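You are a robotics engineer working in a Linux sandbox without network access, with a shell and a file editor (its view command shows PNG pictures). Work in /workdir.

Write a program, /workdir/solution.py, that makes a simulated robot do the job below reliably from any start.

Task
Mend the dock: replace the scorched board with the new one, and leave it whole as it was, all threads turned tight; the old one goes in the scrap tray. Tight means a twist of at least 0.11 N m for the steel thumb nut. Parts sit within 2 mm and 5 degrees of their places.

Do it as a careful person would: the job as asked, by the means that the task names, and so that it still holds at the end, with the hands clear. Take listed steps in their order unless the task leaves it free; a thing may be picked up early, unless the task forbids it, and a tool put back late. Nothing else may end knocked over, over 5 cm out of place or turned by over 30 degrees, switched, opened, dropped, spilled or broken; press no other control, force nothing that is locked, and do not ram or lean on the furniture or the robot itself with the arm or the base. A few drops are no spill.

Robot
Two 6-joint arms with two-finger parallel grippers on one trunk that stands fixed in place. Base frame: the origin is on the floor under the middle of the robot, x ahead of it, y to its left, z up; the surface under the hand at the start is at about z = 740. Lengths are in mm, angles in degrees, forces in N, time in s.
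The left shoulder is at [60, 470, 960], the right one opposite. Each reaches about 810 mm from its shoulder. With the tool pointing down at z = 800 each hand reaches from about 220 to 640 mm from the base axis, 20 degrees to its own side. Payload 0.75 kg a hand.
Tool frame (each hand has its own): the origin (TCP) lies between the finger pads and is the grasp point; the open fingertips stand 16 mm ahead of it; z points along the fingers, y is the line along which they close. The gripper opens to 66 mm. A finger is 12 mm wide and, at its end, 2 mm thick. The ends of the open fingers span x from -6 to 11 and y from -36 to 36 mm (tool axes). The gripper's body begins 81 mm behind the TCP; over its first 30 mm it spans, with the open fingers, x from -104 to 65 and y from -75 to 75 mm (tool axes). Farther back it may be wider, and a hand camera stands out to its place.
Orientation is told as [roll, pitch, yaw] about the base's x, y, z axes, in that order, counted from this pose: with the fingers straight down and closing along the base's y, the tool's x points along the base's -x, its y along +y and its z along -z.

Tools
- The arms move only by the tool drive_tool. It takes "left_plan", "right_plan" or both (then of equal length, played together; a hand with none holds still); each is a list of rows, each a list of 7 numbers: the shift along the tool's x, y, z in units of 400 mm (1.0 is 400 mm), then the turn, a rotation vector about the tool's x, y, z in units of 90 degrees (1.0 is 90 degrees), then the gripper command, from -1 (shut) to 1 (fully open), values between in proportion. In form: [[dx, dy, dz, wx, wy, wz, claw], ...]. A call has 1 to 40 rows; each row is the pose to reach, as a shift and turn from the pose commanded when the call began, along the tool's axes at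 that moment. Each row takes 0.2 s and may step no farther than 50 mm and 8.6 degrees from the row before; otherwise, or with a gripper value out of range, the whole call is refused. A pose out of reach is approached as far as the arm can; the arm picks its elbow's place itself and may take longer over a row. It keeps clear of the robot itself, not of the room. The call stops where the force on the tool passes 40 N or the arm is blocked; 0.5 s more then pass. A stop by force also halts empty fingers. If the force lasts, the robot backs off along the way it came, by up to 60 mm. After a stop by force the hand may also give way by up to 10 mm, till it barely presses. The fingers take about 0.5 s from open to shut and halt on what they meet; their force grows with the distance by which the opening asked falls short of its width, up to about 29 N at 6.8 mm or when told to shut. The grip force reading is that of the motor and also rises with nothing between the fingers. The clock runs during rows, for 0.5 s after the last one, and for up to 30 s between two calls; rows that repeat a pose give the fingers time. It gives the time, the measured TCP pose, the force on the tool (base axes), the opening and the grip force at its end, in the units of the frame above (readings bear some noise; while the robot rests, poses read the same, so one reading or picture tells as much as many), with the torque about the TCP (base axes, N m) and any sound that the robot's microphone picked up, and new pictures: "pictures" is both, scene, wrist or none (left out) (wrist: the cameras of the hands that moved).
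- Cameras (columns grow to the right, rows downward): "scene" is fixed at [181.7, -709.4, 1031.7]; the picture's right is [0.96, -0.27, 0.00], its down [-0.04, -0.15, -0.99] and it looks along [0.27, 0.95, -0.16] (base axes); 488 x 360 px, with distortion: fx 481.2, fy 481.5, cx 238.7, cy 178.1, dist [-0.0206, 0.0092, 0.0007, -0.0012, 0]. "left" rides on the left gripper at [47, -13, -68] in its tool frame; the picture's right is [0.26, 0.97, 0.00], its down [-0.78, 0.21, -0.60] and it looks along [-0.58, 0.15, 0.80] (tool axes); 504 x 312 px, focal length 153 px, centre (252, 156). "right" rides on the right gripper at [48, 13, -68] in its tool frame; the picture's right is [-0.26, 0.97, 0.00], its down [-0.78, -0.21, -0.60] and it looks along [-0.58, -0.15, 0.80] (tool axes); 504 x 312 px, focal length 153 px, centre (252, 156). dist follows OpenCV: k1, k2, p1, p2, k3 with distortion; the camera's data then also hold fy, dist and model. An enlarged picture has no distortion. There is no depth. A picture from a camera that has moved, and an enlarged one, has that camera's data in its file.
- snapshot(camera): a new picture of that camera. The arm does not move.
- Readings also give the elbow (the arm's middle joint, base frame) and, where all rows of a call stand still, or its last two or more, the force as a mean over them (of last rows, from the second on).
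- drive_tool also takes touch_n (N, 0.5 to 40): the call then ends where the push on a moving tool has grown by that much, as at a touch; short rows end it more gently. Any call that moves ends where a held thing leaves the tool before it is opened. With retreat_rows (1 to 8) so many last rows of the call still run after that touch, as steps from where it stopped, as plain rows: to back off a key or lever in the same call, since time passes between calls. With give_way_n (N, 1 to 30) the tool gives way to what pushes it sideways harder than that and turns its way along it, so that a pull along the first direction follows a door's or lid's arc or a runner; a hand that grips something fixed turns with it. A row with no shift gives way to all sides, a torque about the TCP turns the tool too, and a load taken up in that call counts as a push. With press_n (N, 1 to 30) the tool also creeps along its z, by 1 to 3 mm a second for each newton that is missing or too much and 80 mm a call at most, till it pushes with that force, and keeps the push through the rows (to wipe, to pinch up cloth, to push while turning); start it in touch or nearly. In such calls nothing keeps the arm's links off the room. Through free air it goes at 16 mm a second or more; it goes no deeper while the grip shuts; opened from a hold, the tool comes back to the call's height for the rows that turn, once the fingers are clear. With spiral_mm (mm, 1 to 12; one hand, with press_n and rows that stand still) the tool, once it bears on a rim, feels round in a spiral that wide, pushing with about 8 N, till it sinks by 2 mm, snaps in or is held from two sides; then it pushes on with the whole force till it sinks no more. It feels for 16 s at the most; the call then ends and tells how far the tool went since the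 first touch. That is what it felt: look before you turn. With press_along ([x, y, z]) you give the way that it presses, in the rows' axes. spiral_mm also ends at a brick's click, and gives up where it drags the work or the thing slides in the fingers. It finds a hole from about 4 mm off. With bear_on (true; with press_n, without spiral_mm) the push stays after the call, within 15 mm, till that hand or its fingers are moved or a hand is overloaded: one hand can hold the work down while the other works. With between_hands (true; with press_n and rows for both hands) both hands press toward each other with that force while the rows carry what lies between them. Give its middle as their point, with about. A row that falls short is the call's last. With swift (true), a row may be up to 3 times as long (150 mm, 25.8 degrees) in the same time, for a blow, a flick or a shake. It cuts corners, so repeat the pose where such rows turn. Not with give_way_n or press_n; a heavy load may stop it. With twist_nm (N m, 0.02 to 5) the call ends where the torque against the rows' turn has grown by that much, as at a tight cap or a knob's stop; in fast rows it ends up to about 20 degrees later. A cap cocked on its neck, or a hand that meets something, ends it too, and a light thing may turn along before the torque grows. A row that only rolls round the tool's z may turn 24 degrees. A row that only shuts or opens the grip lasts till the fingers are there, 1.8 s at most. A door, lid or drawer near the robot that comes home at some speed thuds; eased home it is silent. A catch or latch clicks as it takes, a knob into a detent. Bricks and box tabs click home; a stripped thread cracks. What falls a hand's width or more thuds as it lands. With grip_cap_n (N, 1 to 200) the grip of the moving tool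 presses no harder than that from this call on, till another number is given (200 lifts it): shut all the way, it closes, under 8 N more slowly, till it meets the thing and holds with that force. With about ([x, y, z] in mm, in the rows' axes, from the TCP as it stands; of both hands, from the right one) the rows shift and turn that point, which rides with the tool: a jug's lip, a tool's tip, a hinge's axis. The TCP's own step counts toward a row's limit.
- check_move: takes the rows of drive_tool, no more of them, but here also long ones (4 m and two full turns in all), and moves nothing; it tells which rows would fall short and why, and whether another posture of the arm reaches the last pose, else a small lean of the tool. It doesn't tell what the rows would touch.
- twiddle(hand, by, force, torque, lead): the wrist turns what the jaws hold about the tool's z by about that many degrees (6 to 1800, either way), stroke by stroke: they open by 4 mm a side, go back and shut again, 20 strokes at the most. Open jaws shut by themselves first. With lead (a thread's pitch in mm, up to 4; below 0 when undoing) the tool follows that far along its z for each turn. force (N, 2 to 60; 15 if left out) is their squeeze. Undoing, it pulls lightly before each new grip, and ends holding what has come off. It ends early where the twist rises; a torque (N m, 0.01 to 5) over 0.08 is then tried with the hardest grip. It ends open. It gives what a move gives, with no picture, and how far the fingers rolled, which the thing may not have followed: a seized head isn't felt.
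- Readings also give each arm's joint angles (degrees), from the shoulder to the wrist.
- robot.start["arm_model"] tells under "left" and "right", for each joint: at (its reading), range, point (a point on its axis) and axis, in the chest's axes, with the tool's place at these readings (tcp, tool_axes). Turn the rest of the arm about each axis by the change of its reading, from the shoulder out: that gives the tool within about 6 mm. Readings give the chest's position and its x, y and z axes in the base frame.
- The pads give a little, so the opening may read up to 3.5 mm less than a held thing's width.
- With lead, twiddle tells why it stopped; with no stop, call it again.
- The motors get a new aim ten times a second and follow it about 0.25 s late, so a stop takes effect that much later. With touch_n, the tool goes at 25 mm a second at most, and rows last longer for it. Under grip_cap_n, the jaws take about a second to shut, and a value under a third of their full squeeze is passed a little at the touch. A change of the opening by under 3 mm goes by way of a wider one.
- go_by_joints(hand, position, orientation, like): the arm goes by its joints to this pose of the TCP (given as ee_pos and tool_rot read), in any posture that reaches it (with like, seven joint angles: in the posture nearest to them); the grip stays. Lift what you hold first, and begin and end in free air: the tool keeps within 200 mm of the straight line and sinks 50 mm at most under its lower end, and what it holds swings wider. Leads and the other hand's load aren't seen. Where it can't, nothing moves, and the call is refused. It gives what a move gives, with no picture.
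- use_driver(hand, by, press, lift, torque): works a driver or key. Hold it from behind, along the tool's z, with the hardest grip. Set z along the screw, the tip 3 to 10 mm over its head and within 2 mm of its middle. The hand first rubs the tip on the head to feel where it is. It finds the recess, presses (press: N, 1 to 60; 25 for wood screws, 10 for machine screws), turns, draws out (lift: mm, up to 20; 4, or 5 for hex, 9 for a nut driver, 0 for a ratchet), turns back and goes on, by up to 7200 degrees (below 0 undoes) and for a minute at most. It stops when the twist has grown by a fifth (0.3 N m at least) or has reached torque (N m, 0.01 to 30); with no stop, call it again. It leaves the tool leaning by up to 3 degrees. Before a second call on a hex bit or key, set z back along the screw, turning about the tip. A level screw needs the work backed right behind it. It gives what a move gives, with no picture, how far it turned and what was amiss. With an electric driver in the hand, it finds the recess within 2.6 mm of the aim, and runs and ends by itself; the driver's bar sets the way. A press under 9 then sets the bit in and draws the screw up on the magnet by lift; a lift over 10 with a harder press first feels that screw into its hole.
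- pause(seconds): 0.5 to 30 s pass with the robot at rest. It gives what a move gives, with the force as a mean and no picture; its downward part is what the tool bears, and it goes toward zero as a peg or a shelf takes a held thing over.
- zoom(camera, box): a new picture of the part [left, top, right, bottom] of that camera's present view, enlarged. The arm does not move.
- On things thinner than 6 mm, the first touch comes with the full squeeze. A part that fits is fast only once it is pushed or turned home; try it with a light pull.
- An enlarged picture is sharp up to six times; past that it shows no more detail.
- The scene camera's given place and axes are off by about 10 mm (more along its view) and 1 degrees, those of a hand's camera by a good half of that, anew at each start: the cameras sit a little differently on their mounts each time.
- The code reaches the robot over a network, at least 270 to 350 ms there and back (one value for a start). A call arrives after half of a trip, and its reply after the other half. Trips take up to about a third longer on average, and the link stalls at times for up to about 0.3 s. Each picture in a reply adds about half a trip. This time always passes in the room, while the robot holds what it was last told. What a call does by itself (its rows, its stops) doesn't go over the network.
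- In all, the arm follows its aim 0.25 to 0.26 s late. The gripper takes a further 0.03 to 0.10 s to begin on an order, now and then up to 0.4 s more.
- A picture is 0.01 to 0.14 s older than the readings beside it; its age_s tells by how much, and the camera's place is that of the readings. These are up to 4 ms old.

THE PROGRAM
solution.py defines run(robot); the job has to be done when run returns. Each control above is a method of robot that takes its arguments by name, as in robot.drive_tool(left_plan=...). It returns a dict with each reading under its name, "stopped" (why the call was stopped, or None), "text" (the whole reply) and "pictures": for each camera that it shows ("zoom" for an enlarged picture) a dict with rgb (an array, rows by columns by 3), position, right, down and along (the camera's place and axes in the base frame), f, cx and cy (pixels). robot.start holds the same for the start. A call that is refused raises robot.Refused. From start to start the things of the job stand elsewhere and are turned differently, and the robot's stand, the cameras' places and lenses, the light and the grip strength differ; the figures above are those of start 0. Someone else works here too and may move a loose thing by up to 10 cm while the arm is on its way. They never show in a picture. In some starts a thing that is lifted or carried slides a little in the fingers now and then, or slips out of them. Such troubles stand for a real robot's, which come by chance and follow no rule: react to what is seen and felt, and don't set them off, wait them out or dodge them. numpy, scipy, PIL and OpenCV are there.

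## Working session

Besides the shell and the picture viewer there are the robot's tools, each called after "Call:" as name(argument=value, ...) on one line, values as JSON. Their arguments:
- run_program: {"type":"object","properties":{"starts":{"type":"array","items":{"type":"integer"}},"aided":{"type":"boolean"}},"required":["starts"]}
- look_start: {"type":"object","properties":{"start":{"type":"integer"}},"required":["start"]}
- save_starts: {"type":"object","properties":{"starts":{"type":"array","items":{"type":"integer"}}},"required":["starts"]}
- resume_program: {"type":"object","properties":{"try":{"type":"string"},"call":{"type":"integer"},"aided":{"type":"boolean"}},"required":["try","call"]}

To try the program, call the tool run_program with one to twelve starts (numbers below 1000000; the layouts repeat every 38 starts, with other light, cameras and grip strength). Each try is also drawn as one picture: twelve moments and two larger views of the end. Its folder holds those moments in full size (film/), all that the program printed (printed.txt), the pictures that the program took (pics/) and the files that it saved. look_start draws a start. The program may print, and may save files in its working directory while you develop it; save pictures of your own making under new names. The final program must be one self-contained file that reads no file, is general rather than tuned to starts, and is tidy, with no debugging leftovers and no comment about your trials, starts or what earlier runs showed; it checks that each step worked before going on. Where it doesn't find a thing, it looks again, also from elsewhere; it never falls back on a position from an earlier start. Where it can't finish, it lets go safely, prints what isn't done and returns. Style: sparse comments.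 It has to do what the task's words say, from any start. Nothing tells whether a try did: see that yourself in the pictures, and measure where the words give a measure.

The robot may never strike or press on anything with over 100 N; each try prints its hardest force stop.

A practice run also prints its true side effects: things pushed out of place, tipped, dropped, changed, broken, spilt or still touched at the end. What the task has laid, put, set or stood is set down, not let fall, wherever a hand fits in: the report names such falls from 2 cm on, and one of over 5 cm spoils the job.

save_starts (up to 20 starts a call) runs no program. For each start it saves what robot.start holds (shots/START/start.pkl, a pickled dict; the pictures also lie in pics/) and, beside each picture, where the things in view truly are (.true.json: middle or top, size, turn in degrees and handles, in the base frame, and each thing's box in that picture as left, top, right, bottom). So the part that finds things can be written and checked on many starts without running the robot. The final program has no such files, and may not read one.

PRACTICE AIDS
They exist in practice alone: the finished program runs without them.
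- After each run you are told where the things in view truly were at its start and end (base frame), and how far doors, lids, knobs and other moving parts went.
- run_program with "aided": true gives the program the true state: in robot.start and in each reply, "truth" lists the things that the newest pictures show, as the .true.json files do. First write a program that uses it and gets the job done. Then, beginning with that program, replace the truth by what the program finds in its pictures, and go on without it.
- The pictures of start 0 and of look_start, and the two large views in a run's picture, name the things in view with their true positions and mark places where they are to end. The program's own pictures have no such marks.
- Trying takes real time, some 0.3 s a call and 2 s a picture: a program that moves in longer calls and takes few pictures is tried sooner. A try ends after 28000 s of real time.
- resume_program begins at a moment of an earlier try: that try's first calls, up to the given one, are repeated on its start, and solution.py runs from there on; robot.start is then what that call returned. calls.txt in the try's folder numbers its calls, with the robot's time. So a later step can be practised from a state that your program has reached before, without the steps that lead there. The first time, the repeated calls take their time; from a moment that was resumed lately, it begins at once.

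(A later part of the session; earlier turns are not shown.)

```bash
cd /workdir; cat dev/devlib.py dev/devrun.py dev/build.py tmp/o.sh tmp/c.sh tmp/ed.py tmp/f.py; python3 tmp/tab.py; ps aux | grep python | head
```

```text
from scene import *  #DEV
import pickle,base64
np.set_printoptions(precision=2,suppress=True,linewidth=200)
KEYS='offset skew goal opening lag command wanted way mount tint adrift reading held'.split()
TRUTH=[[]]
class Shim:
    def __init__(s,robot,start): s.robot,s.start=robot,start
    def __getattr__(s,k): return getattr(s.robot,k)
def log_call(self,control,arguments):
    r=self.reply
    LOG.append((control,self.name,{k:v for k,v in arguments.items() if "plan" not in k},{k:v for k,v in r.items() if k!="pictures"},self.T,self.goal,dict(wanted=self.wanted,command=self.command,way=self.way.copy(),lag=self.lag.copy(),reading=self.reading)))
    if r.get('truth'): TRUTH[0]=r['truth']
    extra=[l.replace('; the commanded pose is now the measured one','') for l in r["text"].split("\n") if not l.startswith(("left_","right_","chest","time")) and "joints allow" not in l]
    f=lambda v:'('+' '.join('%.1f'%x for x in v)+')'
    say(f"  [{len(LOG)}] {r['time']} {self.name[0]}",f(apply(self.T,TIP*Z)),"e"+f(-self.error()),f(rotvec(self.T@inv(self.goal))),"F"+f(self.get("contact_force")),"Tz",self.get("wrist_torque")[2],"q7",self.get("joint angles")[6],"gap",self.gap,*extra)
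def log_zoom(self,reply):
    if reply.get('truth'): TRUTH[0]=reply['truth']
    p=dict(reply['pictures']['zoom']); p['rgb']=cv2.imencode('.png',np.ascontiguousarray(p['rgb']))[1]
    LOG.append(("zoom",self.name,p,dict(mount=self.mount,gap=self.gap,tint=self.tint,truth=reply.get("truth"),reading=self.reading,fits=[]),self.T,self.goal))
_out=[]
def say(*a):
    if not _out: _out.append(open('trace.txt','w'))
    _print(*a,file=_out[0],flush=True)
_print=print
def print(*a):
    say(*a)
    if not str(a[0]).startswith('  '): _print(*a)
def restore(robot,cls):
    if not STATE: return cls(robot),0
    st=pickle.loads(base64.b64decode(STATE))
    j=cls(Shim(robot,st['start'])); LOG.extend([('old',)]*st['n'])
    for x,d in zip(j.arms,st['arms']): x.__dict__.update(d)
    for x,d in zip(j.parts,st['parts']): x.__dict__.update(d)
    for x in j.arms: x.corrections={j.parts[k]:v for k,v in x.corrections.items()}; x.load=x.load and j.parts[x.load]
    j.arm=j.arms[st['arm']]; j.free=st['free']; j.berth,j.stop=st.get('berth',(None,None))
    return j,st['step']+('berth' not in st)
def save(j,step):
    robot=j.arms[0].robot
    start={k:v for k,v in robot.start.items() if k!='pictures'}; start['pictures']={k:{**robot.start['pictures'][k],'rgb':np.zeros((312,504,3),np.uint8)} for k in ('left','right')}
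    pickle.dump(dict(n=len(LOG),step=step,start=start,arm=j.arms.index(j.arm),free=j.free,berth=(j.berth,j.stop),parts=[{k:getattr(p,k) for k in ('T','seat','fitted')} for p in j.parts],
        arms=[{**{k:getattr(x,k) for k in KEYS},'corrections':{j.parts.index(k):v for k,v in x.corrections.items()},'load':x.load and j.parts.index(x.load),'reply':{k:v for k,v in x.reply.items() if k!='pictures'}} for x in j.arms]),open(f'state_{len(LOG)}.pkl','wb')); say('STATE',len(LOG),step,j.arm.reply['time']); tr()
def dump(): pickle.dump(LOG,open('log.pkl','wb'))
def shape_name(s):
    return next((k for k,v in globals().items() if v is s),'?')
def note(arm,shape,T,doubt,others,spread,found):
    l=next(l for l in LOG[::-1] if l[0]=='zoom')
    l[3]['fits'].append(dict(shape=shape_name(shape),T=T,doubt=doubt,spread=spread,gain=found.matches[0][0].view.gain if found.matches else 1,others=[(shape_name(s),t) for s,t in others],found=found.T,score=found.score,support=found.support))
    f=lambda v:'('+' '.join('%.1f'%x for x in v)+')'
    say(f"    <{len(LOG)}> {shape_name(shape)} {found.score:.2f} {found.support:.2f} at",f(found.T[:3,3]),'%.1f tilt %.1f'%(yaw_of(found.T),tilt_of(found.T)),'moved',f((found.T-T)[:3,3]),f(rotvec(found.T@inv(T))))
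def tr():
    if TRUTH[0]: say('      TRUE',*['%s(%d %d %d;%d,%s)'%(t['name'].replace('dock ','')[:3],*t['centre'],t['yaw'],t.get('tilt')) for t in TRUTH[0] if 'centre' in t and any(n in t['name'] for n in ('nut','board','tray','base','cover'))])
def run(robot):
    job, done = restore(robot, Job)
    try:
        for name, step in job.steps()[done:]:
            job.done = done
            say("STEP", name)
            step()
            done += 1
            save(job, done)
    except Failure as failure:
        print("FAILED", name, failure)
    finally:
        dump()
    job.stand_clear()
    dump()
import sys,re,base64
final='--final' in sys.argv
state=[a[8:] for a in sys.argv if a.startswith('--state=')]
mods=[a for a in sys.argv[1:] if not a.startswith('--')]
out=''
for m in ['geo','shape','vis','models','arm','scene']+mods:
    t=''
    for l in open(f'/workdir/dev/{m}.py'):
        if '#DEV' in l and (final or re.match(r'from \w+ import \*',l)): continue
        t+=l
    out+=t.strip('\n')+'\n\n\n'
if state: out+='STATE=%r\n'%base64.b64encode(open(state[0],'rb').read())
elif not final: out+='STATE=None\n'
compile(out,'solution.py','exec')
open('/workdir/solution.py','w').write(out.rstrip('\n')+'\n')
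#!/bin/bash
# overview of runs
for r in "$@"; do echo "== $r"; grep "STATE\|gauge\|risen\|Trying\|rests at\|touch at\|drags\|FAILED" /workdir/runs/$r/trace.txt | sed 's/^ *//; s/\(\.[0-9][0-9]\)[0-9]*/\1/g; s/; the commanded pose is now the measured one//; s/\[0\. 0\. 0\.\]//; s/, /,/g; s/  */ /g' | cut -c1-110 | tr '\n' '|' | sed 's/STATE \([0-9]*\) \([0-9]*\) \([0-9.]*\)|/ S\1:\2 t\3\n/g'; echo; done
#!/bin/bash
# c.sh RUN from to  (call numbers)
awk -v a=$2 -v b=$3 '{ if (match($0,/^ *[\[<][0-9]+/)) { s=substr($0,RSTART,RLENGTH); gsub(/[^0-9]/,"",s); n=s+0 } if (n>=a && n<=b) print }' /workdir/runs/$1/trace.txt | sed 's/ ([-0-9. ]*) F/ F/; s/^ *//; s/scr([^)]*)//g; s/the torque grew by the amount asked/TWIST/; s/ (left hand)//; s/ (right hand)//' | cut -c1-${4:-150}
def sub(path,*pairs):
    path='/workdir/dev/'+path+'.py'
    t=open(path).read()
    for a,b in pairs:
        assert t.count(a)==1,(path,a,t.count(a))
        t=t.replace(a,b)
    open(path,'w').write(t)
def method(path,name,text):
    """replace a whole def"""
    import re
    path='/workdir/dev/'+path+'.py'
    t=open(path).read()+'\n\n    def END'
    m=list(re.finditer(r'(?ms)^    def %s\(.*?(?=\n+(?:    def |    @|class |def |# -))'%name,t)); assert len(m)==1,(name,len(m))
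    a,b=m[0].span()
    t=t[:a]+text.strip('\n')+t[b:] if text else t[:a].rstrip('\n')+t[b:]
    open(path,'w').write(t[:-len('\n\n    def END')])
import sys; sys.path.insert(0,'/workdir/dev')
from dbg import *
import models
from models import *
L=load(sys.argv[1]); cols=int(sys.argv[2]); sc=float(sys.argv[3])
idx=[]
for a in sys.argv[4:]:
    if '-' in a: x,y=a.split('-'); idx+=list(range(int(x),min(len(L),int(y))+1))
    else: idx.append(int(a))
ims=[]
for i in idx:
    l=L[i-1]
    if l[0]!='zoom': continue
    v=View(l[2],l[4]@l[3]['mount'],l[3]['tint']); fits=[]; txt=str(i)
    for f in l[3]['fits']:
        if not hasattr(models,f['shape']): continue
        s=getattr(models,f['shape']); oth=[(fingers(l[3]['gap']),l[4])]+[(getattr(models,n),t) for n,t in f['others'] if hasattr(models,n)]
        e=Edges(v,s,f['found'],oth,3)
        if not len(e.pixel): continue
        off,q=e.search(2); F=Fit(f['found']); F.matches=[(e,e.pixel+e.normal*off[:,None],q)]; fits.append(F)
        txt+=' %s %.2f %.2f'%(f['shape'],f['score'],f['support'])
    ims.append(draw(v,fits,sc=sc,text=txt))
sheet(ims,cols)
 0 cov(380,45,768;-90) nut(380,100)nut(380,-5)boa(465,-90;-156) tra(405,204;13) lea(655,-64;-95)  cam [182, -709, 1032]
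 1 cov(480,95,768;-90) nut(480,150)nut(480,45)boa(372,216;71) tra(596,243;-88)  cam [185, -651, 1105]
 2 cov(430,45,768;-90) nut(430,100)nut(430,-5)boa(284,-54;-167) tra(546,79;-99)  cam [153, -771, 1089]
 3 cov(380,145,768;-90) nut(380,200)nut(380,95)boa(263,157;141) tra(495,259;-103) lea(689,88;-98)  cam [277, 788, 1360]
 4 cov(430,95,768;-90) nut(430,150)nut(430,45)boa(394,-52;132) tra(563,113;-104)  cam [271, -626, 1356]
 5 cov(480,95,768;-90) nut(480,150)nut(480,45)boa(377,-83;175) tra(364,91;27) lea(682,42;-105)  cam [283, 678, 1356]
 6 cov(430,45,768;-90) nut(430,100)nut(430,-5)boa(472,-142;161) tra(563,112;-87)  cam [366, 614, 1347]
 7 cov(380,145,768;-90) nut(380,200)nut(380,95)boa(270,201;179) tra(504,95;-94) lea(725,117;-104)  cam [10, 760, 1351]
 8 cov(480,-55,768;-90) nut(480,0)nut(480,-105)boa(326,-202;126) tra(348,66;-174)  cam [199, 677, 1080]
 9 cov(480,-55,768;-90) nut(480,0)nut(480,-105)boa(320,12;143) tra(609,37;-77)  cam [283, -147, 1729]
10 cov(380,95,768;-90) nut(380,150)nut(380,45)boa(310,-87;-117) tra(513,102;-84)  cam [260, 826, 1060]
11 cov(430,-55,768;-90) nut(430,0)nut(430,-105)boa(278,-44;141) tra(528,39;-79)  cam [-166, 497, 1228]
12 cov(430,95,768;-90) nut(430,150)nut(430,45)boa(262,31;17) tra(548,214;-82) lea(776,56;-106)  cam [-136, -468, 1225]
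13 cov(430,145,768;-90) nut(430,200)nut(430,95)boa(307,154;118) tra(541,277;-68)  cam [-41, 829, 1149]
14 cov(430,95,768;-90) nut(430,150)nut(430,45)boa(277,155;169) tra(537,181;-85)  cam [121, 341, 1701]
15 cov(430,-5,768;-90) nut(430,50)nut(430,-55)boa(540,-2;139) tra(531,131;-84)  cam [137, 591, 1314]
16 cov(380,95,768;-90) nut(380,150)nut(380,45)boa(287,233;-87) tra(501,213;-101) lea(697,39;-97)  cam [22, 715, 1321]
17 cov(430,-5,768;-90) nut(430,50)nut(430,-55)boa(330,-146;-2) tra(307,32;-103) lea(635,-71;-81)  cam [-237, 492, 1164]
18 cov(430,95,768;-90) nut(430,150)nut(430,45)boa(294,60;27) tra(580,149;-106)  cam [-190, -458, 1125]
19 cov(530,95,768;-90) nut(530,150)nut(530,45)boa(470,-49;99) tra(403,148;-130)  cam [249, 791, 1094]
20 cov(430,45,768;-90) nut(430,100)nut(430,-5)boa(280,61;120) tra(561,200;-90)  cam [210, 67, 1717]
21 cov(480,95,768;-90) nut(480,150)nut(480,45)boa(380,70;-63) tra(530,233;-11)  cam [5, 782, 1138]
22 cov(430,-55,768;-90) nut(430,0)nut(430,-105)boa(344,-220;-118) tra(573,86;-81)  cam [162, 702, 1070]
23 cov(380,95,768;-90) nut(380,150)nut(380,45)boa(334,-82;-73) tra(505,134;-99) lea(705,15;-98)  cam [288, 730, 1338]
24 cov(380,145,768;-90) nut(380,200)nut(380,95)boa(309,288;-7) tra(485,299;-89) lea(694,32;-102)  cam [324, 1008, 1042]
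25 cov(430,45,768;-90) nut(430,100)nut(430,-5)boa(279,-122;178) tra(549,170;-88) lea(736,-2;-98)  cam [382, 800, 1164]
26 cov(380,45,768;-90) nut(380,100)nut(380,-5)boa(287,184;105) tra(495,158;-84) lea(677,36;-85)  cam [198, -700, 1051]
27 cov(380,145,768;-90) nut(380,200)nut(380,95)boa(336,-56;-68) tra(397,295;153) lea(670,139;-88)  cam [258, -608, 1033]
28 cov(480,95,768;-90) nut(480,150)nut(480,45)boa(370,-113;-116) tra(588,205;-86)  cam [287, 823, 1064]
29 cov(430,95,768;-90) nut(430,150)nut(430,45)boa(466,-72;69) tra(536,231;-76) lea(727,74;-96)  cam [164, 724, 1214]
30 cov(430,95,768;-90) nut(430,150)nut(430,45)boa(298,9;144) tra(578,234;-76)  cam [169, 916, 1106]
31 cov(480,45,768;-90) nut(480,100)nut(480,-5)boa(359,-12;113) tra(589,198;-85)  cam [-196, -413, 1035]
32 cov(380,95,768;-90) nut(380,150)nut(380,45)boa(338,-74;99) tra(328,252;-158) lea(622,3;-82)  cam [310, -696, 1055]
33 cov(380,145,768;-90) nut(380,200)nut(380,95)boa(282,-4;-21) tra(492,271;-73) lea(691,11;-82)  cam [-3, 806, 1227]
34 cov(480,45,768;-90) nut(480,100)nut(480,-5)boa(384,-70;88) tra(612,166;-94)  cam [169, -567, 1304]
35 cov(480,45,768;-90) nut(480,100)nut(480,-5)boa(332,-1;29) tra(358,168;-53)  cam [383, -688, 1242]
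36 cov(330,95,768;-90) nut(330,150)nut(330,45)boa(316,-125;-168) tra(439,197;-76) lea(657,48;-79)  cam [338, -726, 1040]
37 cov(430,-55,768;-90) nut(430,0)nut(430,-105)boa(494,-192;-104) tra(461,90;23)  cam [419, -708, 1369]
[('dock base', (130.0, 56.0, 43.0)), ('dock cover', (130.0, 56.0, 33.0)), ('dock leaflet', (420.0, 193.0, 265.0)), ('middle frame', (150.0, 128.0, 23.0)), ('new board', (82.0, 42.0, 15.0)), ('scrap tray', (125.0, 85.0, 20.0)), ('steel thumb nut', (15.0, 15.0, 11.0))]
agent     6631  0.0  0.0   4320  2648 ?        S    07:14   0:00 grep python
```

```bash
cd /workdir/dev; python3 build.py devlib job devrun; wc -l ../solution.py; sleep 60; tail -7 ../tmp/o1
```

```text
1688 ../solution.py
24 0.4s True  | L0/1.6(-118,47) | L0/1.9(-102,-17) | L0/2.2(-102,-161) | L0/1.2 | L0/1.0 | L0/1.4 | L0/1.1 | L0/1.3 
26 0.3s True  | L4/1.9(-6,163) | L12/4.1(-86,-157) | L4/2.7(-118,-29) | L4/1.3 | L4/1.5 | L4/1.7 | L12/3.6 | L4/1.5  [new board 238,161 d356 FAIL] [new board 231,146 d366 FAIL] [new board 228,178 d336 FAIL] [new board 233,160 d354 FAIL] [new board 226,143 d366 FAIL] [new board 224,153 d357 FAIL] [cover 235,-47 d457 FAIL] [cover 227,82 d422 FAIL] [cover 240,74 d434 FAIL]
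28 2.3s True  | L6/2.6(-26,161) | L10/5.5(-170,-191) | L8/2.4(-122,113) | L12/2.5 | R12/5.0(-122,-63) L8/1.8 | L8/1.5 | L10/3.0 | L6/2.2 
30 0.3s True  | L4/1.7(-24,161) | L8/3.4(-136,-191) | L0/2.2(-120,65) | L8/1.7 | L0/1.5 | L0/1.2 | L8/2.8 | L4/1.3 
32 0.3s True  | R8/3.3(-70,-287) | L0/3.8(-118,-159) | L0/2.6(-118,-31) | L0/1.1 | L12/2.4 | L0/1.6 | L0/2.2 | R8/2.6  [cover 237,113 d398 FAIL] [cover 224,117 d388 FAIL] [cover 219,95 d406 FAIL] [cover 218,109 d394 FAIL] [cover 232,109 d399 FAIL]
34 5.4s True  | R12/4.1(-10,-173) | L4/2.0(-26,163) | L12/3.1(-122,99) | L24/4.4 | R8/7.6(-154,-29) L8/2.8 | L12/2.2 | L4/1.4 | R12/3.7 
36 0.2s True  | R4/2.6(-20,-319) | L4/3.2(-36,-143) | L4/3.4(-68,161) | L0/1.1 | R16/2.8 | L4/1.3 | L4/1.5 | R4/1.8 
```

Call:
run_program(starts=[129,133,119,148,150,140], aided=true)

```text
start 129: the program ran to its end; ended at 1376 s after 915 calls; force stops 0; side effects: none; picture: runs/043_start129/film.png
truly, at the start (base frame, mm): new board middle [540.0, -2.0, 748.0], turned 139.0 degrees; dock cover middle [430.0, -5.0, 768.0], turned -90.0 degrees; steel thumb nut middle [430.0, 50.0, 784.0], turned -90.0 degrees; steel thumb nut middle [430.0, -55.0, 784.0], turned -90.0 degrees; scrap tray top [531.0, 131.0, 744.0], turned -84.0 degrees; dock base middle [430.0, -5.0, 766.0], turned -90.0 degrees; scrap tray middle [531.0, 131.0, 750.0], turned -84.0 degrees
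truly, at the end (base frame, mm): new board middle [430.0, -5.0, 765.0], turned -90.0 degrees; dock cover middle [430.0, -6.0, 768.0], turned -91.0 degrees; steel thumb nut middle [430.0, 50.0, 784.0], turned -130.0 degrees; steel thumb nut middle [429.0, -55.0, 784.0], turned -131.0 degrees; scorched board middle [534.0, 130.0, 752.0], turned -84.0 degrees; scrap tray top [531.0, 131.0, 744.0], turned -84.0 degrees; middle frame middle [540.0, -530.0, 751.0], turned -92.0 degrees; scrap tray middle [531.0, 131.0, 750.0], turned -84.0 degrees
Trying again: the fingers slid off a thumb nut.
Trying again: the thumb nut was not where it had been.
Trying again: the thumb nut was not where it had been.

start 133: the program ran to its end; ended at 1174 s after 830 calls; force stops 1, the hardest at 40 N; side effects: dock base was pushed out of place; picture: runs/043_start133/film.png
truly, at the start (base frame, mm): new board middle [470.0, -49.0, 748.0], turned 99.0 degrees; dock cover middle [530.0, 95.0, 768.0], turned -90.0 degrees; steel thumb nut middle [530.0, 150.0, 784.0], turned -90.0 degrees; steel thumb nut middle [530.0, 45.0, 784.0], turned -90.0 degrees; scrap tray top [403.0, 148.0, 744.0], turned -130.0 degrees; scrap tray middle [403.0, 148.0, 750.0], turned -130.0 degrees; dock base middle [530.0, 95.0, 766.0], turned -90.0 degrees
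truly, at the end (base frame, mm): new board middle [571.0, 189.0, 765.0], turned -36.0 degrees; dock cover middle [572.0, 189.0, 768.0], turned -36.0 degrees; steel thumb nut middle [529.0, 225.0, 784.0], turned -10.0 degrees; steel thumb nut middle [614.0, 163.0, 789.0], turned -58.0 degrees; scorched board middle [403.0, 148.0, 752.0], turned -130.0 degrees; scrap tray top [403.0, 148.0, 744.0], turned -130.0 degrees; scrap tray middle [403.0, 148.0, 750.0], turned -130.0 degrees; dock base middle [571.0, 189.0, 766.0], turned -36.0 degrees; middle frame middle [640.0, -430.0, 751.0], turned -92.0 degrees
Trying again: a pose is out of reach.
Trying again: the left arm fell short (stopped in row 5 (left hand): the force on the tool passed its limit at 40 N (the readings are from after the stop); the commanded pose is now the measured one).
FAILED tighten the first thumb nut the thumb nut is nowhere to be seen

start 119: the program ran to its end; ended at 1248 s after 836 calls; force stops 0; side effects: none; picture: runs/043_start119/film.png
truly, at the start (base frame, mm): new board middle [378.0, -83.0, 748.0], turned 175.0 degrees; dock cover middle [480.0, 95.0, 768.0], turned -90.0 degrees; steel thumb nut middle [480.0, 150.0, 784.0], turned -90.0 degrees; steel thumb nut middle [480.0, 45.0, 784.0], turned -90.0 degrees; scrap tray top [364.0, 91.0, 744.0], turned 27.0 degrees; scrap tray middle [364.0, 91.0, 750.0], turned 27.0 degrees; dock base middle [480.0, 95.0, 766.0], turned -90.0 degrees
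truly, at the end (base frame, mm): new board middle [480.0, 96.0, 765.0], turned -91.0 degrees; dock cover middle [480.0, 95.0, 768.0], turned -91.0 degrees; steel thumb nut middle [481.0, 150.0, 784.0], turned -63.0 degrees; steel thumb nut middle [480.0, 45.0, 784.0], turned -73.0 degrees; scorched board middle [363.0, 90.0, 752.0], turned 27.0 degrees; scrap tray top [364.0, 91.0, 744.0], turned 27.0 degrees; middle frame middle [590.0, -430.0, 751.0], turned -92.0 degrees; scrap tray middle [364.0, 91.0, 750.0], turned 27.0 degrees; dock base middle [480.0, 95.0, 766.0], turned -91.0 degrees

start 148: the program ran to its end; ended at 678 s after 439 calls; force stops 0; side effects: none; picture: runs/043_start148/film.png
truly, at the start (base frame, mm): new board middle [384.0, -70.0, 748.0], turned 88.0 degrees; dock cover middle [480.0, 45.0, 768.0], turned -90.0 degrees; steel thumb nut middle [480.0, 100.0, 784.0], turned -90.0 degrees; steel thumb nut middle [480.0, -5.0, 784.0], turned -90.0 degrees; scrap tray top [612.0, 166.0, 744.0], turned -94.0 degrees; dock base middle [480.0, 45.0, 766.0], turned -90.0 degrees; scrap tray middle [612.0, 166.0, 750.0], turned -94.0 degrees
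truly, at the end (base frame, mm): new board middle [384.0, -70.0, 748.0], turned 88.0 degrees; dock cover middle [349.0, 152.0, 756.0], turned -92.0 degrees; steel thumb nut middle [444.0, 218.0, 745.0], turned -34.0 degrees; steel thumb nut middle [471.0, -119.0, 745.0], turned -52.0 degrees; scorched board middle [614.0, 163.0, 752.0], turned -84.0 degrees; scrap tray top [612.0, 166.0, 744.0], turned -94.0 degrees; middle frame middle [590.0, -480.0, 751.0], turned -92.0 degrees
Trying again: the scorched board was not where it had been.
FAILED put the scorched board in the tray the scorched board is nowhere to be seen

start 150: the program ran to its end; ended at 1349 s after 882 calls; force stops 0; side effects: none; picture: runs/043_start150/film.png
truly, at the start (base frame, mm): new board middle [316.0, -125.0, 748.0], turned -168.0 degrees; dock cover middle [330.0, 95.0, 768.0], turned -90.0 degrees; steel thumb nut middle [330.0, 150.0, 784.0], turned -90.0 degrees; steel thumb nut middle [330.0, 45.0, 784.0], turned -90.0 degrees; scrap tray top [439.0, 197.0, 744.0], turned -76.0 degrees; scrap tray middle [439.0, 197.0, 750.0], turned -76.0 degrees; dock base middle [330.0, 95.0, 766.0], turned -90.0 degrees; dock leaflet middle [657.0, 49.0, 873.0], turned -79.0 degrees
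truly, at the end (base frame, mm): new board middle [330.0, 95.0, 765.0], turned -91.0 degrees; dock cover middle [330.0, 94.0, 768.0], turned -90.0 degrees; steel thumb nut middle [331.0, 150.0, 784.0], turned -73.0 degrees; steel thumb nut middle [329.0, 45.0, 784.0], turned -76.0 degrees; scorched board middle [439.0, 195.0, 752.0], turned -77.0 degrees; scrap tray top [439.0, 197.0, 744.0], turned -76.0 degrees; middle frame middle [440.0, -430.0, 751.0], turned -92.0 degrees; scrap tray middle [439.0, 197.0, 750.0], turned -76.0 degrees; screen unit middle [570.0, -440.0, 746.0], turned -88.0 degrees; back shell middle [445.0, -650.0, 763.0], turned -90.0 degrees; dock base middle [330.0, 95.0, 766.0], turned -91.0 degrees
Trying again: the thumb nut would not go on.

start 140: the program ran to its end; ended at 2838 s after 1667 calls; force stops 0; side effects: none; picture: runs/043_start140/film.png
truly, at the start (base frame, mm): new board middle [287.0, 184.0, 748.0], turned 105.0 degrees; dock cover middle [380.0, 45.0, 768.0], turned -90.0 degrees; steel thumb nut middle [380.0, 100.0, 784.0], turned -90.0 degrees; steel thumb nut middle [380.0, -5.0, 784.0], turned -90.0 degrees; scrap tray top [496.0, 158.0, 744.0], turned -84.0 degrees; dock base middle [380.0, 45.0, 766.0], turned -90.0 degrees; scrap tray middle [496.0, 158.0, 750.0], turned -84.0 degrees; dock leaflet middle [677.0, 35.0, 873.0], turned -85.0 degrees
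truly, at the end (base frame, mm): new board middle [287.0, 184.0, 748.0], turned 105.0 degrees; dock cover middle [380.0, 44.0, 768.0], turned -90.0 degrees; steel thumb nut middle [380.0, 100.0, 789.0], turned -157.0 degrees; steel thumb nut middle [374.0, 225.0, 745.0], turned -40.0 degrees; scrap tray top [496.0, 158.0, 744.0], turned -84.0 degrees; middle frame middle [490.0, -480.0, 751.0], turned -92.0 degrees; scrap tray middle [496.0, 158.0, 750.0], turned -84.0 degrees; screen unit middle [620.0, -490.0, 746.0], turned -88.0 degrees; back shell middle [495.0, -700.0, 763.0], turned -90.0 degrees; dock base middle [380.0, 45.0, 766.0], turned -90.0 degrees
Trying again: a thumb nut would not come undone.
Trying again: a thumb nut would not come undone.
Trying again: a thumb nut would not come undone.
Trying again: a thumb nut would not come undone.
Trying again: a thumb nut would not come undone.
Trying again: a thumb nut would not come undone.
Trying again: a thumb nut would not come undone.
Trying again: the left arm fell short (stopped in row 16 (left hand): the held thing left the tool; the commanded pose is now the measured one).
FAILED take off the second thumb nut too many tries with the thumb nut failed
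```

```bash
cd /workdir; tmp/o.sh 043_start140 043_start148 043_start133 043_start129 043_start150 | cut -c1-900
```

```text
== 043_start140
 S49:1 t64.0
 S49:2 t64.0
gauge 4.5 of 4.7|risen [-1.52 0.27 -0.28]|touch at 0.0| S181:3 t280.3
gauge 2.0 of 4.7|gauge 1.8 of 4.7|gauge 1.9 of 4.7|gauge 1.7 of 4.7|Trying again: a thumb nut would not come undone.| S400:3 t658.0
gauge 1.7 of 4.7|gauge 1.9 of 4.7|gauge 1.8 of 4.7|gauge 1.9 of 4.7|Trying again: a thumb nut would not come undone.| S603:3 t1005.5
gauge 2.1 of 4.7|gauge 1.9 of 4.7|gauge 2.0 of 4.7|gauge 1.8 of 4.7|Trying again: a thumb nut would not come undone.| S776:3 t1305.6
gauge 2.4 of 4.7|gauge 1.4 of 4.7|gauge 1.8 of 4.7|gauge 1.7 of 4.7|Trying again: a thumb nut would not come undone.| S972:3 t1642.8
gauge 2.3 of 4.7|gauge 2.0 of 4.7|gauge 1.6 of 4.7|gauge 1.7 of 4.7|Trying again: a thumb nut would not come undone.| S1167:3 t1976.6
gauge 1.1 of 4.7|gauge 1.4 of 4.7|gauge 1.7 of 4.7|gauge 1.4 of 4.7|Trying again: a thumb nut would not come undone.| S1384:3 t2349.1
gauge 1.8 of 4.7|gauge 1.8 of 4.7|gauge 0.9 of 4.7|gauge 1.4 of 4.7|Trying again: a thumb nut would not come undone.| S1590:3 t2702.9
gauge 2.2 of 4.7|Trying again: the left arm fell short (stopped in row 16 (left hand): the held thing left the tool).| S1663:3 t2828.8
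FAILED take off the second thumb nut too many tries with the thumb nut failed|
== 043_start148
 S47:1 t63.2
 S47:2 t63.2
gauge 4.5 of 4.7|risen [-2.79 -3.75 4.83]|touch at -0.2| S183:3 t283.3
gauge 5.0 of 4.7|risen [-0.34 -0.17 0.15]|touch at 0.2| S315:4 t497.4
touch at 0.5| S348:5 t544.7
drags 0.87 0.88 0.12|drags 0.87 0.43 11.64|touch at -0.9|Trying again: the scorched board was not where it had been.| S395:5 t605.1
FAILED put the scorched board in the tray the scorched board is nowhere to be seen|
== 043_start133
 S48:1 t63.7
 S48:2 t63.7
gauge 4.9 of 4.7|risen [-0.09 0.35 0.28]|touch at 1.9| S186:3 t283.6
gauge 5.2 of 4.7|risen [ 0.16 -2.45 0.84]|touch at 2.0| S321:4 t497.6
touch at -0.3| S354:5 t543.5
drags 0.76 0.76 0.07|drags 0.78 0.52 9.06|touch at -1.2| S398:6 t602.5
touch at 3.2|rests at [[-2.3,0.6,7.2],[-2.7,0.6,7.0]] |rests at [[-2.2,-0.9,7.2],[-1.9,-0.9,7.3]] |rests at [[-0.1,0.1,0.7],[0.1,0.1,0.7]] | S502:7 t744.9
rests at [[-0.1,1.2,0.4],[-0.4,1.2,0.4]] | S554:8 t812.3
rests at [[0.5,-0.3,-0.1]] |gauge 0.3 of 0.0|gauge 0.4 of 0.0| S698:9 t1029.8
rests at [[1.1,-1.0,4.0]] |rests at [[-0.0,-2.5,4.0]] |rests at [[-0.6,-0.8,3.5]] |rests at [[2.0,-1.1,8.3]] [1.53 0. 0. ]|rests at [[-3.7,-0.8,7.5]] [-1.53 0. 0. ]|Trying again: a pose is out of reach.| S784:9 t1130.8
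Trying again: the left arm fell short (stopped in row 5 (left hand): the force on the tool passed its limit at| S790:9 t1142.8
FAILED tighten the first thumb nut the thumb nut is nowhere to be seen|
== 043_start129
 S49:1 t64.2
 S49:2 t64.2
gauge 3.9 of 4.7|gauge 4.6 of 4.7|risen [ 0.59 -0.11 -0.41]|touch at -1.6| S198:3 t308.6
gauge 5.1 of 4.7|risen [-0.7 -3.5 0.4]|touch at -0.2| S334:4 t522.8
touch at -1.2| S373:5 t580.5
drags 0.77 0.59 3.36|drags 0.76 0.41 9.33|touch at -1.3| S422:6 t647.8
touch at 0.7|rests at [[0.6,-0.1,0.6],[0.8,-0.1,0.2]] | S496:7 t754.2
rests at [[0.3,-0.5,0.3],[0.1,-0.5,0.2]] | S553:8 t831.7
rests at [[1.6,-0.7,-0.5]] |gauge 0.6 of 0.0|gauge 0.5 of 0.0| S705:9 t1068.6
rests at [[0.8,0.8,1.3]] |Trying again: the fingers slid off a thumb nut.| S751:9 t1132.2
Trying again: the thumb nut was not where it had been.| S771:9 t1152.2
Trying again: the thumb nut was not where it had been.| S776:9 t1155.3
rests at [[1.0,0.3,-2.9]] |gauge -0.6 of 0.0|gauge -0.3 of 0.0| S913:10 t1370.9

== 043_start150
 S50:1 t67.5
 S50:2 t67.5
gauge 4.8 of 4.7|risen [-1.04 1.39 0.15]|touch at 1.5| S179:3 t279.2
gauge 5.0 of 4.7|risen [-0.17 1.35 -0.3 ]|touch at 1.4| S307:4 t487.2
touch at -4.3| S343:5 t543.7
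drags 0.76 0.77 1.32|drags 0.79 0.55 8.37|touch at 0.1| S384:6 t601.2
rests at [[0.4,0.4,0.8],[0.8,0.4,0.4]] | S430:7 t665.8
rests at [[0.6,1.5,1.0],[0.9,1.5,0.9]] | S475:8 t733.3
rests at [[0.3,-0.7,3.7]] |rests at [[-0.2,-0.6,3.9]] |rests at [[-0.1,-0.5,4.0]] |rests at [[2.2,-2.1,4.0]] [1.53 0. 0. ]|rests at [[-0.6,-2.3,3.9]] [-1.53 0. 0. ]|rests at [[1.5,-1.9,3.8]] [0.76 1.32 0. ]|rests at [[-1.0,-1.3,3.9]] [-0.76 -1.32 0. ]|rests at [[-0.4,1.2,3.8]] [-0.76 1.32 0. ]|rests at [[1.9,-4.3,3.2]] [ 0.76 -1.32 0. ]|Trying again: the thumb nut would not go on.| S574:8 t857.8
touch at -1.9|rests at [[-0.3,-1.1,3.5]] |rests at [[-0.6,-1.0,3.6]] |rests at [[0.5,-0.1,-2.4]] |gauge -0.4 of 0.0|gauge -0.1 of 0.0| S760:9 t1145.0
rests at [[-0.2,0.3,0.8]] |gauge 0.4 of 0.0|gauge 0.2 of 0.0| S880:10 t1344.0
```

```bash
cd /workdir; tmp/c.sh 043_start140 181 300 170
```

```text
<181> NUT 0.97 0.95 at (373.3 224.4 739.8) -37.9 tilt 0.0 moved (-0.9 0.3 -0.2) (0.0 0.0 -0.0)
STATE 181 3 280.3
TRUE new(287 184 748;105,0) cov(379 45 768;-90,0) ste(380 100 784;-90,0) ste(374 225 745;-40,0)  bas(379 45 766;-90,0)
STEP take off the second thumb nut
plan thumb nut left cost 1.8 lean 0 [262.  80. 740.] -62 True
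[182] 283.7 l (375.7 224.0 814.5) e(0.4 0.6 -1.5) F(0.3 -1.0 -3.5) Tz 0.04 q7 18.7 gap 25.8
[183] 286.6 l (355.4 18.0 834.9) e(-2.9 -0.1 -1.1) F(-4.1 7.0 0.7) Tz 0.02 q7 3.4 gap 21.8
<184> FITTED_COVER 0.99 0.98 at (378.6 46.0 751.8) -88.3 tilt 0.1 moved (-0.4 1.4 -0.2) (0.0 0.1 -0.4)
[185] 289.1 l (379.4 98.3 823.7) e(1.0 -1.1 -0.8) F(5.4 -5.1 -1.8) Tz -0.06 q7 -4.6 gap 21.8
[186] 290.6 l (379.0 98.9 813.3) e(0.6 -0.5 0.8) F(0.3 -1.0 1.8) Tz 0.03 q7 -4.6 gap 21.8
<187> FITTED_COVER 0.97 0.93 at (381.3 44.9 751.6) -88.2 tilt 0.0 moved (2.7 -1.0 -0.4) (-0.0 0.0 0.1)
[188] 292.9 l (379.1 98.6 806.8) e(-1.9 0.2 -1.7) F(-4.0 3.6 1.2) Tz -0.02 q7 -4.5 gap 21.8
[189] 294.1 l (380.3 98.6 804.3) e(-0.6 0.2 -0.2) F(-2.2 3.1 1.3) Tz 0.0 q7 -4.5 gap 21.8
<190> NUT 0.99 0.98 at (379.5 99.9 779.0) -88.2 tilt 0.0 moved (-0.1 -0.1 0.0) (0.0 0.0 -0.0)
[191] 295.8 l (380.7 98.3 804.2) e(-0.1 -0.1 0.7) F(-2.0 2.8 1.7) Tz -0.02 q7 -4.5 gap 21.8
[192] 297.3 l (382.1 96.8 795.0) e(1.3 -1.6 0.5) F(-0.5 -0.8 1.2) Tz -0.02 q7 -4.5 gap 21.8
[193] 298.6 l (381.3 97.6 790.8) e(0.5 -0.8 0.3) F(0.0 -0.2 2.3) Tz -0.03 q7 -4.5 gap 21.8
[194] 299.6 l (379.6 99.3 790.5) e(-0.5 1.3 -2.0) F(-0.9 2.3 -0.2) Tz -0.01 q7 -26.3 gap 21.8
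[195] 301.1 l (381.5 97.3 786.5) e(1.4 -0.7 1.0) F(0.1 -0.6 1.5) Tz 0.01 q7 -26.7 gap 21.8
[196] 302.2 l (379.6 99.3 780.9) e(-0.6 1.2 -1.6) F(-2.1 2.4 1.0) Tz 0.02 q7 -26.9 gap 21.8
[197] 303.4 l (379.3 99.3 780.7) e(-0.9 1.2 -1.8) F(1.7 -1.7 0.0) Tz 0.08 q7 -26.4 gap 12.8
[198] 307.5 l (379.5 98.9 781.0) e(-1.9 -0.0 -1.5) F(0.5 -1.5 0.4) Tz 0.0 q7 18.0 gap 12.7
stroke 45 lean 0
TRUE new(287 184 748;105,0) cov(380 45 769;-90,0) ste(380 100 785;-50,0) ste(374 225 745;-40,0) bas(380 45 767;-90,0) 
[200] 309.5 l (380.3 99.7 781.2) e(-1.1 0.7 -1.3) F(-0.1 -0.2 -1.2) Tz -0.02 q7 18.1 gap 21.7
[201] 311.0 l (379.6 100.4 793.0) e(-1.7 1.4 -1.9) F(1.0 -0.4 -3.4) Tz 0.02 q7 18.1 gap 21.7
[202] 312.3 l (380.2 98.3 793.3) e(0.1 0.3 0.7) F(2.7 -2.9 -0.3) Tz 0.02 q7 -26.5 gap 21.7
[203] 313.8 l (380.1 98.0 785.1) e(-0.1 -0.0 -0.5) F(-0.9 2.2 2.3) Tz -0.01 q7 -27.1 gap 21.7
[204] 314.8 l (380.2 97.6 782.9) e(0.0 -0.4 0.3) F(-1.2 1.4 2.2) Tz -0.01 q7 -27.1 gap 21.7
[205] 316.1 l (380.5 97.4 782.7) e(0.3 -0.7 0.1) F(3.2 -4.1 3.5) Tz -0.03 q7 -27.0 gap 12.8
[206] 320.1 l (381.3 97.9 782.6) e(-0.1 -1.1 0.0) F(0.6 -2.0 1.7) Tz -0.04 q7 17.8 gap 12.8
stroke 45 lean 0
TRUE new(287 184 748;105,0) cov(380 45 768;-90,0) ste(380 100 785;-5,0) ste(374 225 745;-40,0) bas(380 45 766;-90,0) 
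[208] 322.1 l (381.3 98.0 782.5) e(-0.1 -1.0 -0.1) F(0.5 -1.4 -0.3) Tz 0.0 q7 18.1 gap 21.8
[209] 323.6 l (379.3 100.9 791.0) e(-2.0 1.9 -2.8) F(1.8 -0.3 -3.1) Tz 0.03 q7 18.0 gap 21.8
[210] 326.1 l (377.7 102.7 793.0) e(-0.1 1.7 0.3) F(1.1 -1.0 -1.9) Tz 0.01 q7 -161.9 gap 21.8
[211] 327.6 l (379.0 100.7 786.4) e(1.2 -0.3 0.7) F(-0.3 0.4 1.6) Tz 0.0 q7 -162.2 gap 21.8
[212] 328.9 l (376.9 102.7 780.3) e(-0.9 1.7 -2.4) F(-1.5 1.6 1.0) Tz 0.0 q7 -162.2 gap 21.8
[213] 330.1 l (378.5 100.7 780.2) e(0.6 -0.3 -2.5) F(2.9 -3.7 -2.8) Tz 0.01 q7 -162.2 gap 21.8
[214] 331.3 l (378.0 101.1 780.5) e(0.2 0.1 -2.2) F(2.6 -3.4 -3.3) Tz -0.02 q7 -162.2 gap 21.8
[215] 332.3 l (378.0 101.4 780.8) e(0.2 0.4 -1.9) F(3.3 -3.5 -3.3) Tz 0.03 q7 -162.2 gap 21.8
[216] 333.6 l (376.5 100.4 780.8) e(-1.3 -0.6 -1.9) F(4.8 -3.5 1.5) Tz 0.0 q7 -161.9 gap 13.4
[217] 337.7 l (378.2 101.7 781.7) e(-0.8 -0.2 -1.0) F(1.1 -2.2 -1.0) Tz -0.02 q7 153.2 gap 13.4
stroke 315 lean 1
TRUE new(287 184 748;105,0) cov(380 46 768;-90,0) ste(379 100 785;-51,0) ste(374 225 745;-40,0) bas(380 45 766;-90,0) 
[219] 339.7 l (378.0 101.6 781.8) e(-1.1 -0.3 -0.9) F(2.6 -2.9 -1.9) Tz 0.01 q7 153.8 gap 22.6
[220] 341.2 l (377.5 101.5 794.5) e(-1.5 -0.4 -0.4) F(2.4 -1.5 -3.1) Tz 0.01 q7 153.7 gap 22.6
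[221] 344.9 l (377.9 100.2 796.1) e(0.1 -0.9 3.1) F(1.0 -1.0 -1.0) Tz -0.03 q7 -161.2 gap 22.6
[222] 346.3 l (378.0 99.7 787.0) e(0.2 -1.3 1.0) F(0.9 -0.1 1.7) Tz -0.01 q7 -161.9 gap 22.6
[223] 347.4 l (377.2 100.4 782.2) e(-0.7 -0.6 -0.8) F(-0.3 0.2 1.8) Tz 0.0 q7 -161.9 gap 22.6
[224] 348.7 l (376.7 100.3 782.1) e(-1.2 -0.7 -0.9) F(-0.7 1.3 -0.2) Tz 0.02 q7 -161.9 gap 13.3
[225] 352.8 l (378.5 101.4 782.9) e(-0.6 -0.6 -0.1) F(-0.1 -0.2 -0.6) Tz -0.04 q7 152.9 gap 13.4
stroke 315 lean 1
TRUE new(287 184 748;105,0) cov(380 46 768;-90,0) ste(380 100 786;-96,0) ste(374 225 745;-40,0) bas(380 45 766;-90,0) 
[227] 355.6 l (377.7 101.9 782.9) e(-1.3 -0.0 -0.1) F(0.0 0.1 -0.8) Tz 0.01 q7 153.5 gap 22.4
[228] 357.0 l (377.1 103.0 792.2) e(-2.0 1.1 -2.1) F(1.5 -1.0 -3.2) Tz 0.03 q7 153.4 gap 22.4
[229] 360.9 l (376.4 101.4 793.6) e(-1.5 0.3 0.3) F(1.2 -1.1 -1.8) Tz 0.0 q7 -162.0 gap 22.4
[230] 362.4 l (377.9 99.7 786.6) e(0.1 -1.3 0.3) F(0.3 0.1 2.0) Tz 0.0 q7 -162.0 gap 22.4
[231] 363.4 l (376.4 101.7 780.6) e(-1.5 0.7 -2.7) F(-3.3 3.1 0.3) Tz 0.03 q7 -162.0 gap 22.4
[232] 364.5 l (376.6 101.8 780.6) e(-1.3 0.8 -2.7) F(1.2 -1.4 -3.0) Tz 0.02 q7 -162.0 gap 22.4
[233] 365.6 l (378.4 100.4 781.9) e(0.5 -0.6 -1.4) F(4.6 -4.7 -2.2) Tz -0.01 q7 -162.0 gap 22.4
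[234] 366.9 l (377.5 100.0 781.9) e(-0.3 -1.0 -1.4) F(2.6 -2.7 -0.3) Tz -0.01 q7 -162.0 gap 13.4
[235] 370.9 l (379.0 100.5 782.5) e(-0.1 -1.4 -0.8) F(1.4 -1.5 0.9) Tz -0.04 q7 153.1 gap 13.6
stroke 315 lean 1
TRUE new(287 184 748;105,0) cov(380 45 768;-90,0) ste(380 100 787;-142,0) ste(374 225 745;-40,0) bas(380 45 766;-90,0) 
[237] 372.8 l (379.2 101.0 782.5) e(0.2 -1.0 -0.8) F(3.0 -3.1 -1.6) Tz 0.05 q7 153.5 gap 21.6
[238] 374.3 l (378.0 102.5 793.5) e(-1.0 0.6 -1.8) F(0.3 -0.7 -3.8) Tz 0.05 q7 153.7 gap 21.6
[239] 378.0 l (378.5 100.2 796.6) e(0.7 -0.8 3.1) F(-1.3 2.7 0.0) Tz -0.01 q7 -161.7 gap 21.6
[240] 379.5 l (379.2 99.9 785.3) e(1.4 -1.1 -1.2) F(-0.4 1.2 1.0) Tz -0.03 q7 -161.9 gap 21.6
[241] 380.5 l (378.8 100.1 784.2) e(1.0 -0.9 0.7) F(-0.8 0.9 1.5) Tz 0.05 q7 -161.9 gap 21.6
[242] 382.3 l (378.2 99.5 783.8) e(0.4 -1.5 0.3) F(0.2 0.0 0.4) Tz -0.01 q7 -161.9 gap 13.4
[243] 386.4 l (379.4 100.0 783.9) e(0.4 -1.9 0.4) F(0.9 -1.2 -0.5) Tz 0.0 q7 153.1 gap 13.4
stroke 315 lean 1
TRUE new(287 184 748;105,0) cov(380 46 768;-90,0) ste(380 100 787;174,0) ste(374 225 745;-40,0) bas(380 45 766;-90,0) 
[245] 388.4 l (379.2 100.2 783.9) e(0.1 -1.7 0.4) F(1.3 -0.9 -0.4) Tz 0.0 q7 153.3 gap 22.6
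[246] 389.8 l (378.7 101.1 794.0) e(-0.4 -0.8 -0.4) F(3.6 -4.3 -2.8) Tz 0.0 q7 153.3 gap 22.6
[247] 393.5 l (378.9 100.8 795.8) e(1.1 -0.2 2.0) F(2.5 -2.8 -1.1) Tz 0.01 q7 -161.5 gap 22.6
[248] 395.0 l (378.0 101.1 786.7) e(0.2 0.0 -0.1) F(0.0 0.9 2.4) Tz 0.0 q7 -161.9 gap 22.6
[249] 396.0 l (378.1 100.7 782.6) e(0.2 -0.3 -1.2) F(-0.8 0.0 1.9) Tz 0.0 q7 -161.9 gap 22.6
[250] 397.8 l (376.4 100.3 782.6) e(-1.4 -0.7 -1.2) F(-0.6 1.4 -0.9) Tz 0.0 q7 -161.9 gap 13.4
[251] 401.9 l (378.0 102.0 781.2) e(-1.0 0.1 -2.6) F(1.2 -1.1 -0.5) Tz 0.0 q7 153.0 gap 13.7
stroke 315 lean 1
TRUE new(287 184 748;105,0) cov(379 46 769;-90,0) ste(379 101 788;129,0) ste(374 225 745;-40,0) bas(379 46 767;-90,0) 
[253] 404.0 l (378.0 102.6 781.4) e(-1.0 0.6 -2.4) F(1.5 -2.8 -0.7) Tz -0.02 q7 153.6 gap 21.6
[254] 405.7 l (377.9 102.9 794.6) e(-1.1 0.9 -2.9) F(0.5 0.0 -3.4) Tz 0.03 q7 153.6 gap 21.6
[255] 409.3 l (378.6 99.2 795.2) e(0.8 -1.8 1.1) F(1.4 -1.9 0.4) Tz -0.04 q7 -161.5 gap 21.6
[256] 410.8 l (377.6 100.3 787.2) e(-0.2 -0.7 0.1) F(-0.6 -0.1 2.3) Tz -0.01 q7 -161.9 gap 21.6
[257] 411.9 l (377.2 100.3 784.3) e(-0.6 -0.7 0.2) F(0.6 -0.1 1.1) Tz 0.01 q7 -161.9 gap 21.6
[258] 413.2 l (377.0 99.9 784.1) e(-0.8 -1.1 0.0) F(0.5 -0.7 -0.6) Tz -0.01 q7 -161.9 gap 13.4
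[259] 417.3 l (378.7 100.7 783.4) e(-0.4 -1.3 -0.7) F(0.2 -1.6 1.9) Tz -0.03 q7 152.9 gap 13.4
stroke 315 lean 1
TRUE new(287 184 748;105,0) cov(380 46 768;-90,0) ste(380 100 789;83,0) ste(374 225 745;-40,0) bas(380 45 766;-90,0) 
[261] 419.3 l (377.9 101.4 782.8) e(-1.1 -0.5 -1.3) F(1.4 -2.3 0.1) Tz -0.01 q7 153.3 gap 22.4
[262] 420.8 l (376.6 103.9 792.4) e(-2.5 1.9 -4.2) F(0.1 -1.0 -3.8) Tz 0.0 q7 153.1 gap 22.4
[263] 423.6 l (378.6 98.7 794.3) e(-0.0 0.4 -0.0) F(2.1 -1.9 -0.9) Tz 0.02 q7 -71.6 gap 22.4
[264] 425.1 l (379.3 97.6 787.3) e(0.7 -0.7 -0.0) F(0.6 0.5 2.1) Tz -0.03 q7 -72.1 gap 22.4
[265] 426.2 l (378.8 97.9 784.5) e(0.2 -0.3 0.2) F(0.5 -0.9 2.6) Tz -0.05 q7 -72.2 gap 22.4
[266] 427.5 l (378.8 98.1 784.3) e(0.2 -0.1 -0.0) F(1.7 -2.5 2.4) Tz 0.02 q7 -72.2 gap 13.4
[267] 431.6 l (379.7 99.2 784.5) e(-1.9 -1.3 0.2) F(0.7 -0.9 0.0) Tz 0.02 q7 63.1 gap 13.6
stroke 135 lean 0
TRUE new(287 184 748;105,0) cov(379 46 769;-90,0) ste(379 100 789;-142,0) ste(374 225 745;-40,0) bas(379 46 767;-90,0) 
[269] 433.6 l (380.6 99.8 784.3) e(-1.0 -0.7 -0.0) F(0.2 -0.5 -0.2) Tz -0.02 q7 63.2 gap 21.6
[270] 435.1 l (379.2 102.4 790.9) e(-2.4 1.8 -4.5) F(0.2 -0.6 -3.7) Tz 0.03 q7 63.3 gap 21.6
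[271] 436.4 l (379.0 102.7 795.4) e(-2.5 2.2 -4.6) F(0.8 -1.1 -4.1) Tz 0.01 q7 63.3 gap 21.6
[272] 437.9 l (379.3 100.5 791.9) e(-1.6 2.1 -2.5) F(-2.1 3.4 1.9) Tz -0.03 q7 -4.2 gap 21.6
<273> FITTED_COVER 0.83 0.82 at (378.9 49.2 755.0) -88.0 tilt 0.0 moved (-2.4 4.2 3.0) (0.0 -0.0 0.2)
<274> NUT 0.99 0.98 at (379.4 99.8 781.0) -88.0 tilt 0.0 moved (2.4 -4.3 -2.7) (-0.0 0.0 -0.0)
gauge 2.0 of 4.7
TRUE new(287 184 748;105,0) cov(379 46 768;-90,0) ste(379 100 789;-142,0) ste(374 225 745;-40,0) bas(379 45 766;-90,0) 
[275] 440.6 l (379.0 100.2 793.9) e(-1.8 1.9 -3.4) F(0.7 -1.5 -3.0) Tz 0.01 q7 -4.4 gap 21.6
[276] 442.9 l (377.2 100.2 794.7) e(-0.4 -0.7 1.3) F(-1.9 0.5 -0.1) Tz -0.01 q7 -161.9 gap 21.6
[277] 444.4 l (377.0 100.8 786.3) e(-0.6 -0.1 -0.1) F(0.9 0.0 3.0) Tz -0.01 q7 -162.0 gap 21.6
[278] 445.5 l (377.1 100.7 782.7) e(-0.5 -0.2 -0.7) F(-0.6 -0.2 1.3) Tz 0.04 q7 -162.0 gap 21.6
[279] 446.7 l (376.6 100.3 782.4) e(-1.0 -0.6 -1.0) F(1.4 -1.7 -0.6) Tz 0.04 q7 -162.0 gap 13.4
[280] 450.8 l (378.5 101.6 782.6) e(-0.3 -0.2 -0.8) F(-0.1 0.6 1.1) Tz -0.04 q7 153.1 gap 13.4
stroke 315 lean 1
TRUE new(287 184 748;105,0) cov(379 46 768;-90,0) ste(380 101 789;175,3) ste(374 225 745;-40,0) bas(380 45 766;-90,0) 
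[282] 452.8 l (377.8 102.1 782.1) e(-1.0 0.3 -1.3) F(1.1 -2.1 -0.2) Tz 0.01 q7 153.3 gap 22.4
[283] 454.5 l (376.2 104.1 791.8) e(-2.7 2.3 -4.2) F(0.8 -0.6 -3.1) Tz 0.01 q7 153.2 gap 22.4
[284] 458.2 l (376.9 101.8 793.6) e(-0.7 0.9 -0.1) F(-1.4 0.8 0.1) Tz 0.02 q7 -161.6 gap 22.4
[285] 459.6 l (378.5 100.2 786.5) e(0.8 -0.7 -0.2) F(-0.2 -0.9 1.4) Tz 0.01 q7 -162.0 gap 22.4
[286] 460.7 l (377.2 101.7 781.9) e(-0.5 0.8 -1.8) F(-2.5 2.4 1.0) Tz 0.01 q7 -162.0 gap 22.4
[287] 462.0 l (375.7 100.9 781.5) e(-1.9 -0.0 -2.2) F(-1.0 1.4 -0.2) Tz 0.0 q7 -162.0 gap 13.4
[288] 466.3 l (378.3 101.2 782.0) e(-0.5 -0.6 -1.7) F(1.9 -1.2 0.0) Tz -0.03 q7 153.0 gap 13.4
stroke 315 lean 1
TRUE new(287 184 748;105,0) cov(379 46 768;-90,0) ste(379 101 790;130,3) ste(374 225 745;-40,0) bas(379 46 766;-90,0) 
[290] 468.3 l (378.3 101.2 782.1) e(-0.5 -0.6 -1.6) F(0.8 -1.7 -0.2) Tz 0.0 q7 153.3 gap 21.5
[291] 470.0 l (376.6 103.0 793.8) e(-2.2 1.1 -2.8) F(1.6 -1.5 -3.5) Tz -0.02 q7 153.3 gap 21.5
[292] 473.7 l (378.0 101.6 795.5) e(0.4 0.7 1.5) F(0.5 0.1 0.1) Tz 0.02 q7 -161.8 gap 21.5
[293] 475.2 l (377.1 101.8 783.6) e(-0.5 0.9 -3.4) F(-2.0 3.3 1.1) Tz 0.0 q7 -162.2 gap 21.5
[294] 476.3 l (377.7 100.7 782.6) e(0.1 -0.2 -1.4) F(1.1 -1.0 2.0) Tz 0.01 q7 -162.2 gap 21.5
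[295] 477.6 l (376.3 100.2 782.8) e(-1.4 -0.7 -1.2) F(-0.2 1.2 -0.2) Tz -0.02 q7 -162.2 gap 13.4
[296] 481.6 l (378.6 101.4 782.9) e(-0.2 -0.4 -1.1) F(-0.3 0.9 -0.7) Tz 0.0 q7 153.2 gap 13.4
stroke 315 lean 1
TRUE new(287 184 748;105,0) cov(380 46 768;-90,0) ste(380 101 789;84,1) ste(374 225 745;-40,0) bas(380 45 766;-90,0) 
[298] 483.7 l (378.4 101.7 783.0) e(-0.4 -0.2 -1.0) F(-0.1 1.4 -0.2) Tz 0.02 q7 153.3 gap 22.4
[299] 485.1 l (377.0 103.3 793.2) e(-1.8 1.5 -3.0) F(1.1 -0.5 -3.8) Tz 0.01 q7 153.3 gap 22.4
[300] 488.4 l (377.8 99.2 794.8) e(0.3 -0.2 0.6) F(1.1 -0.4 -1.0) Tz -0.02 q7 -116.7 gap 22.4
```

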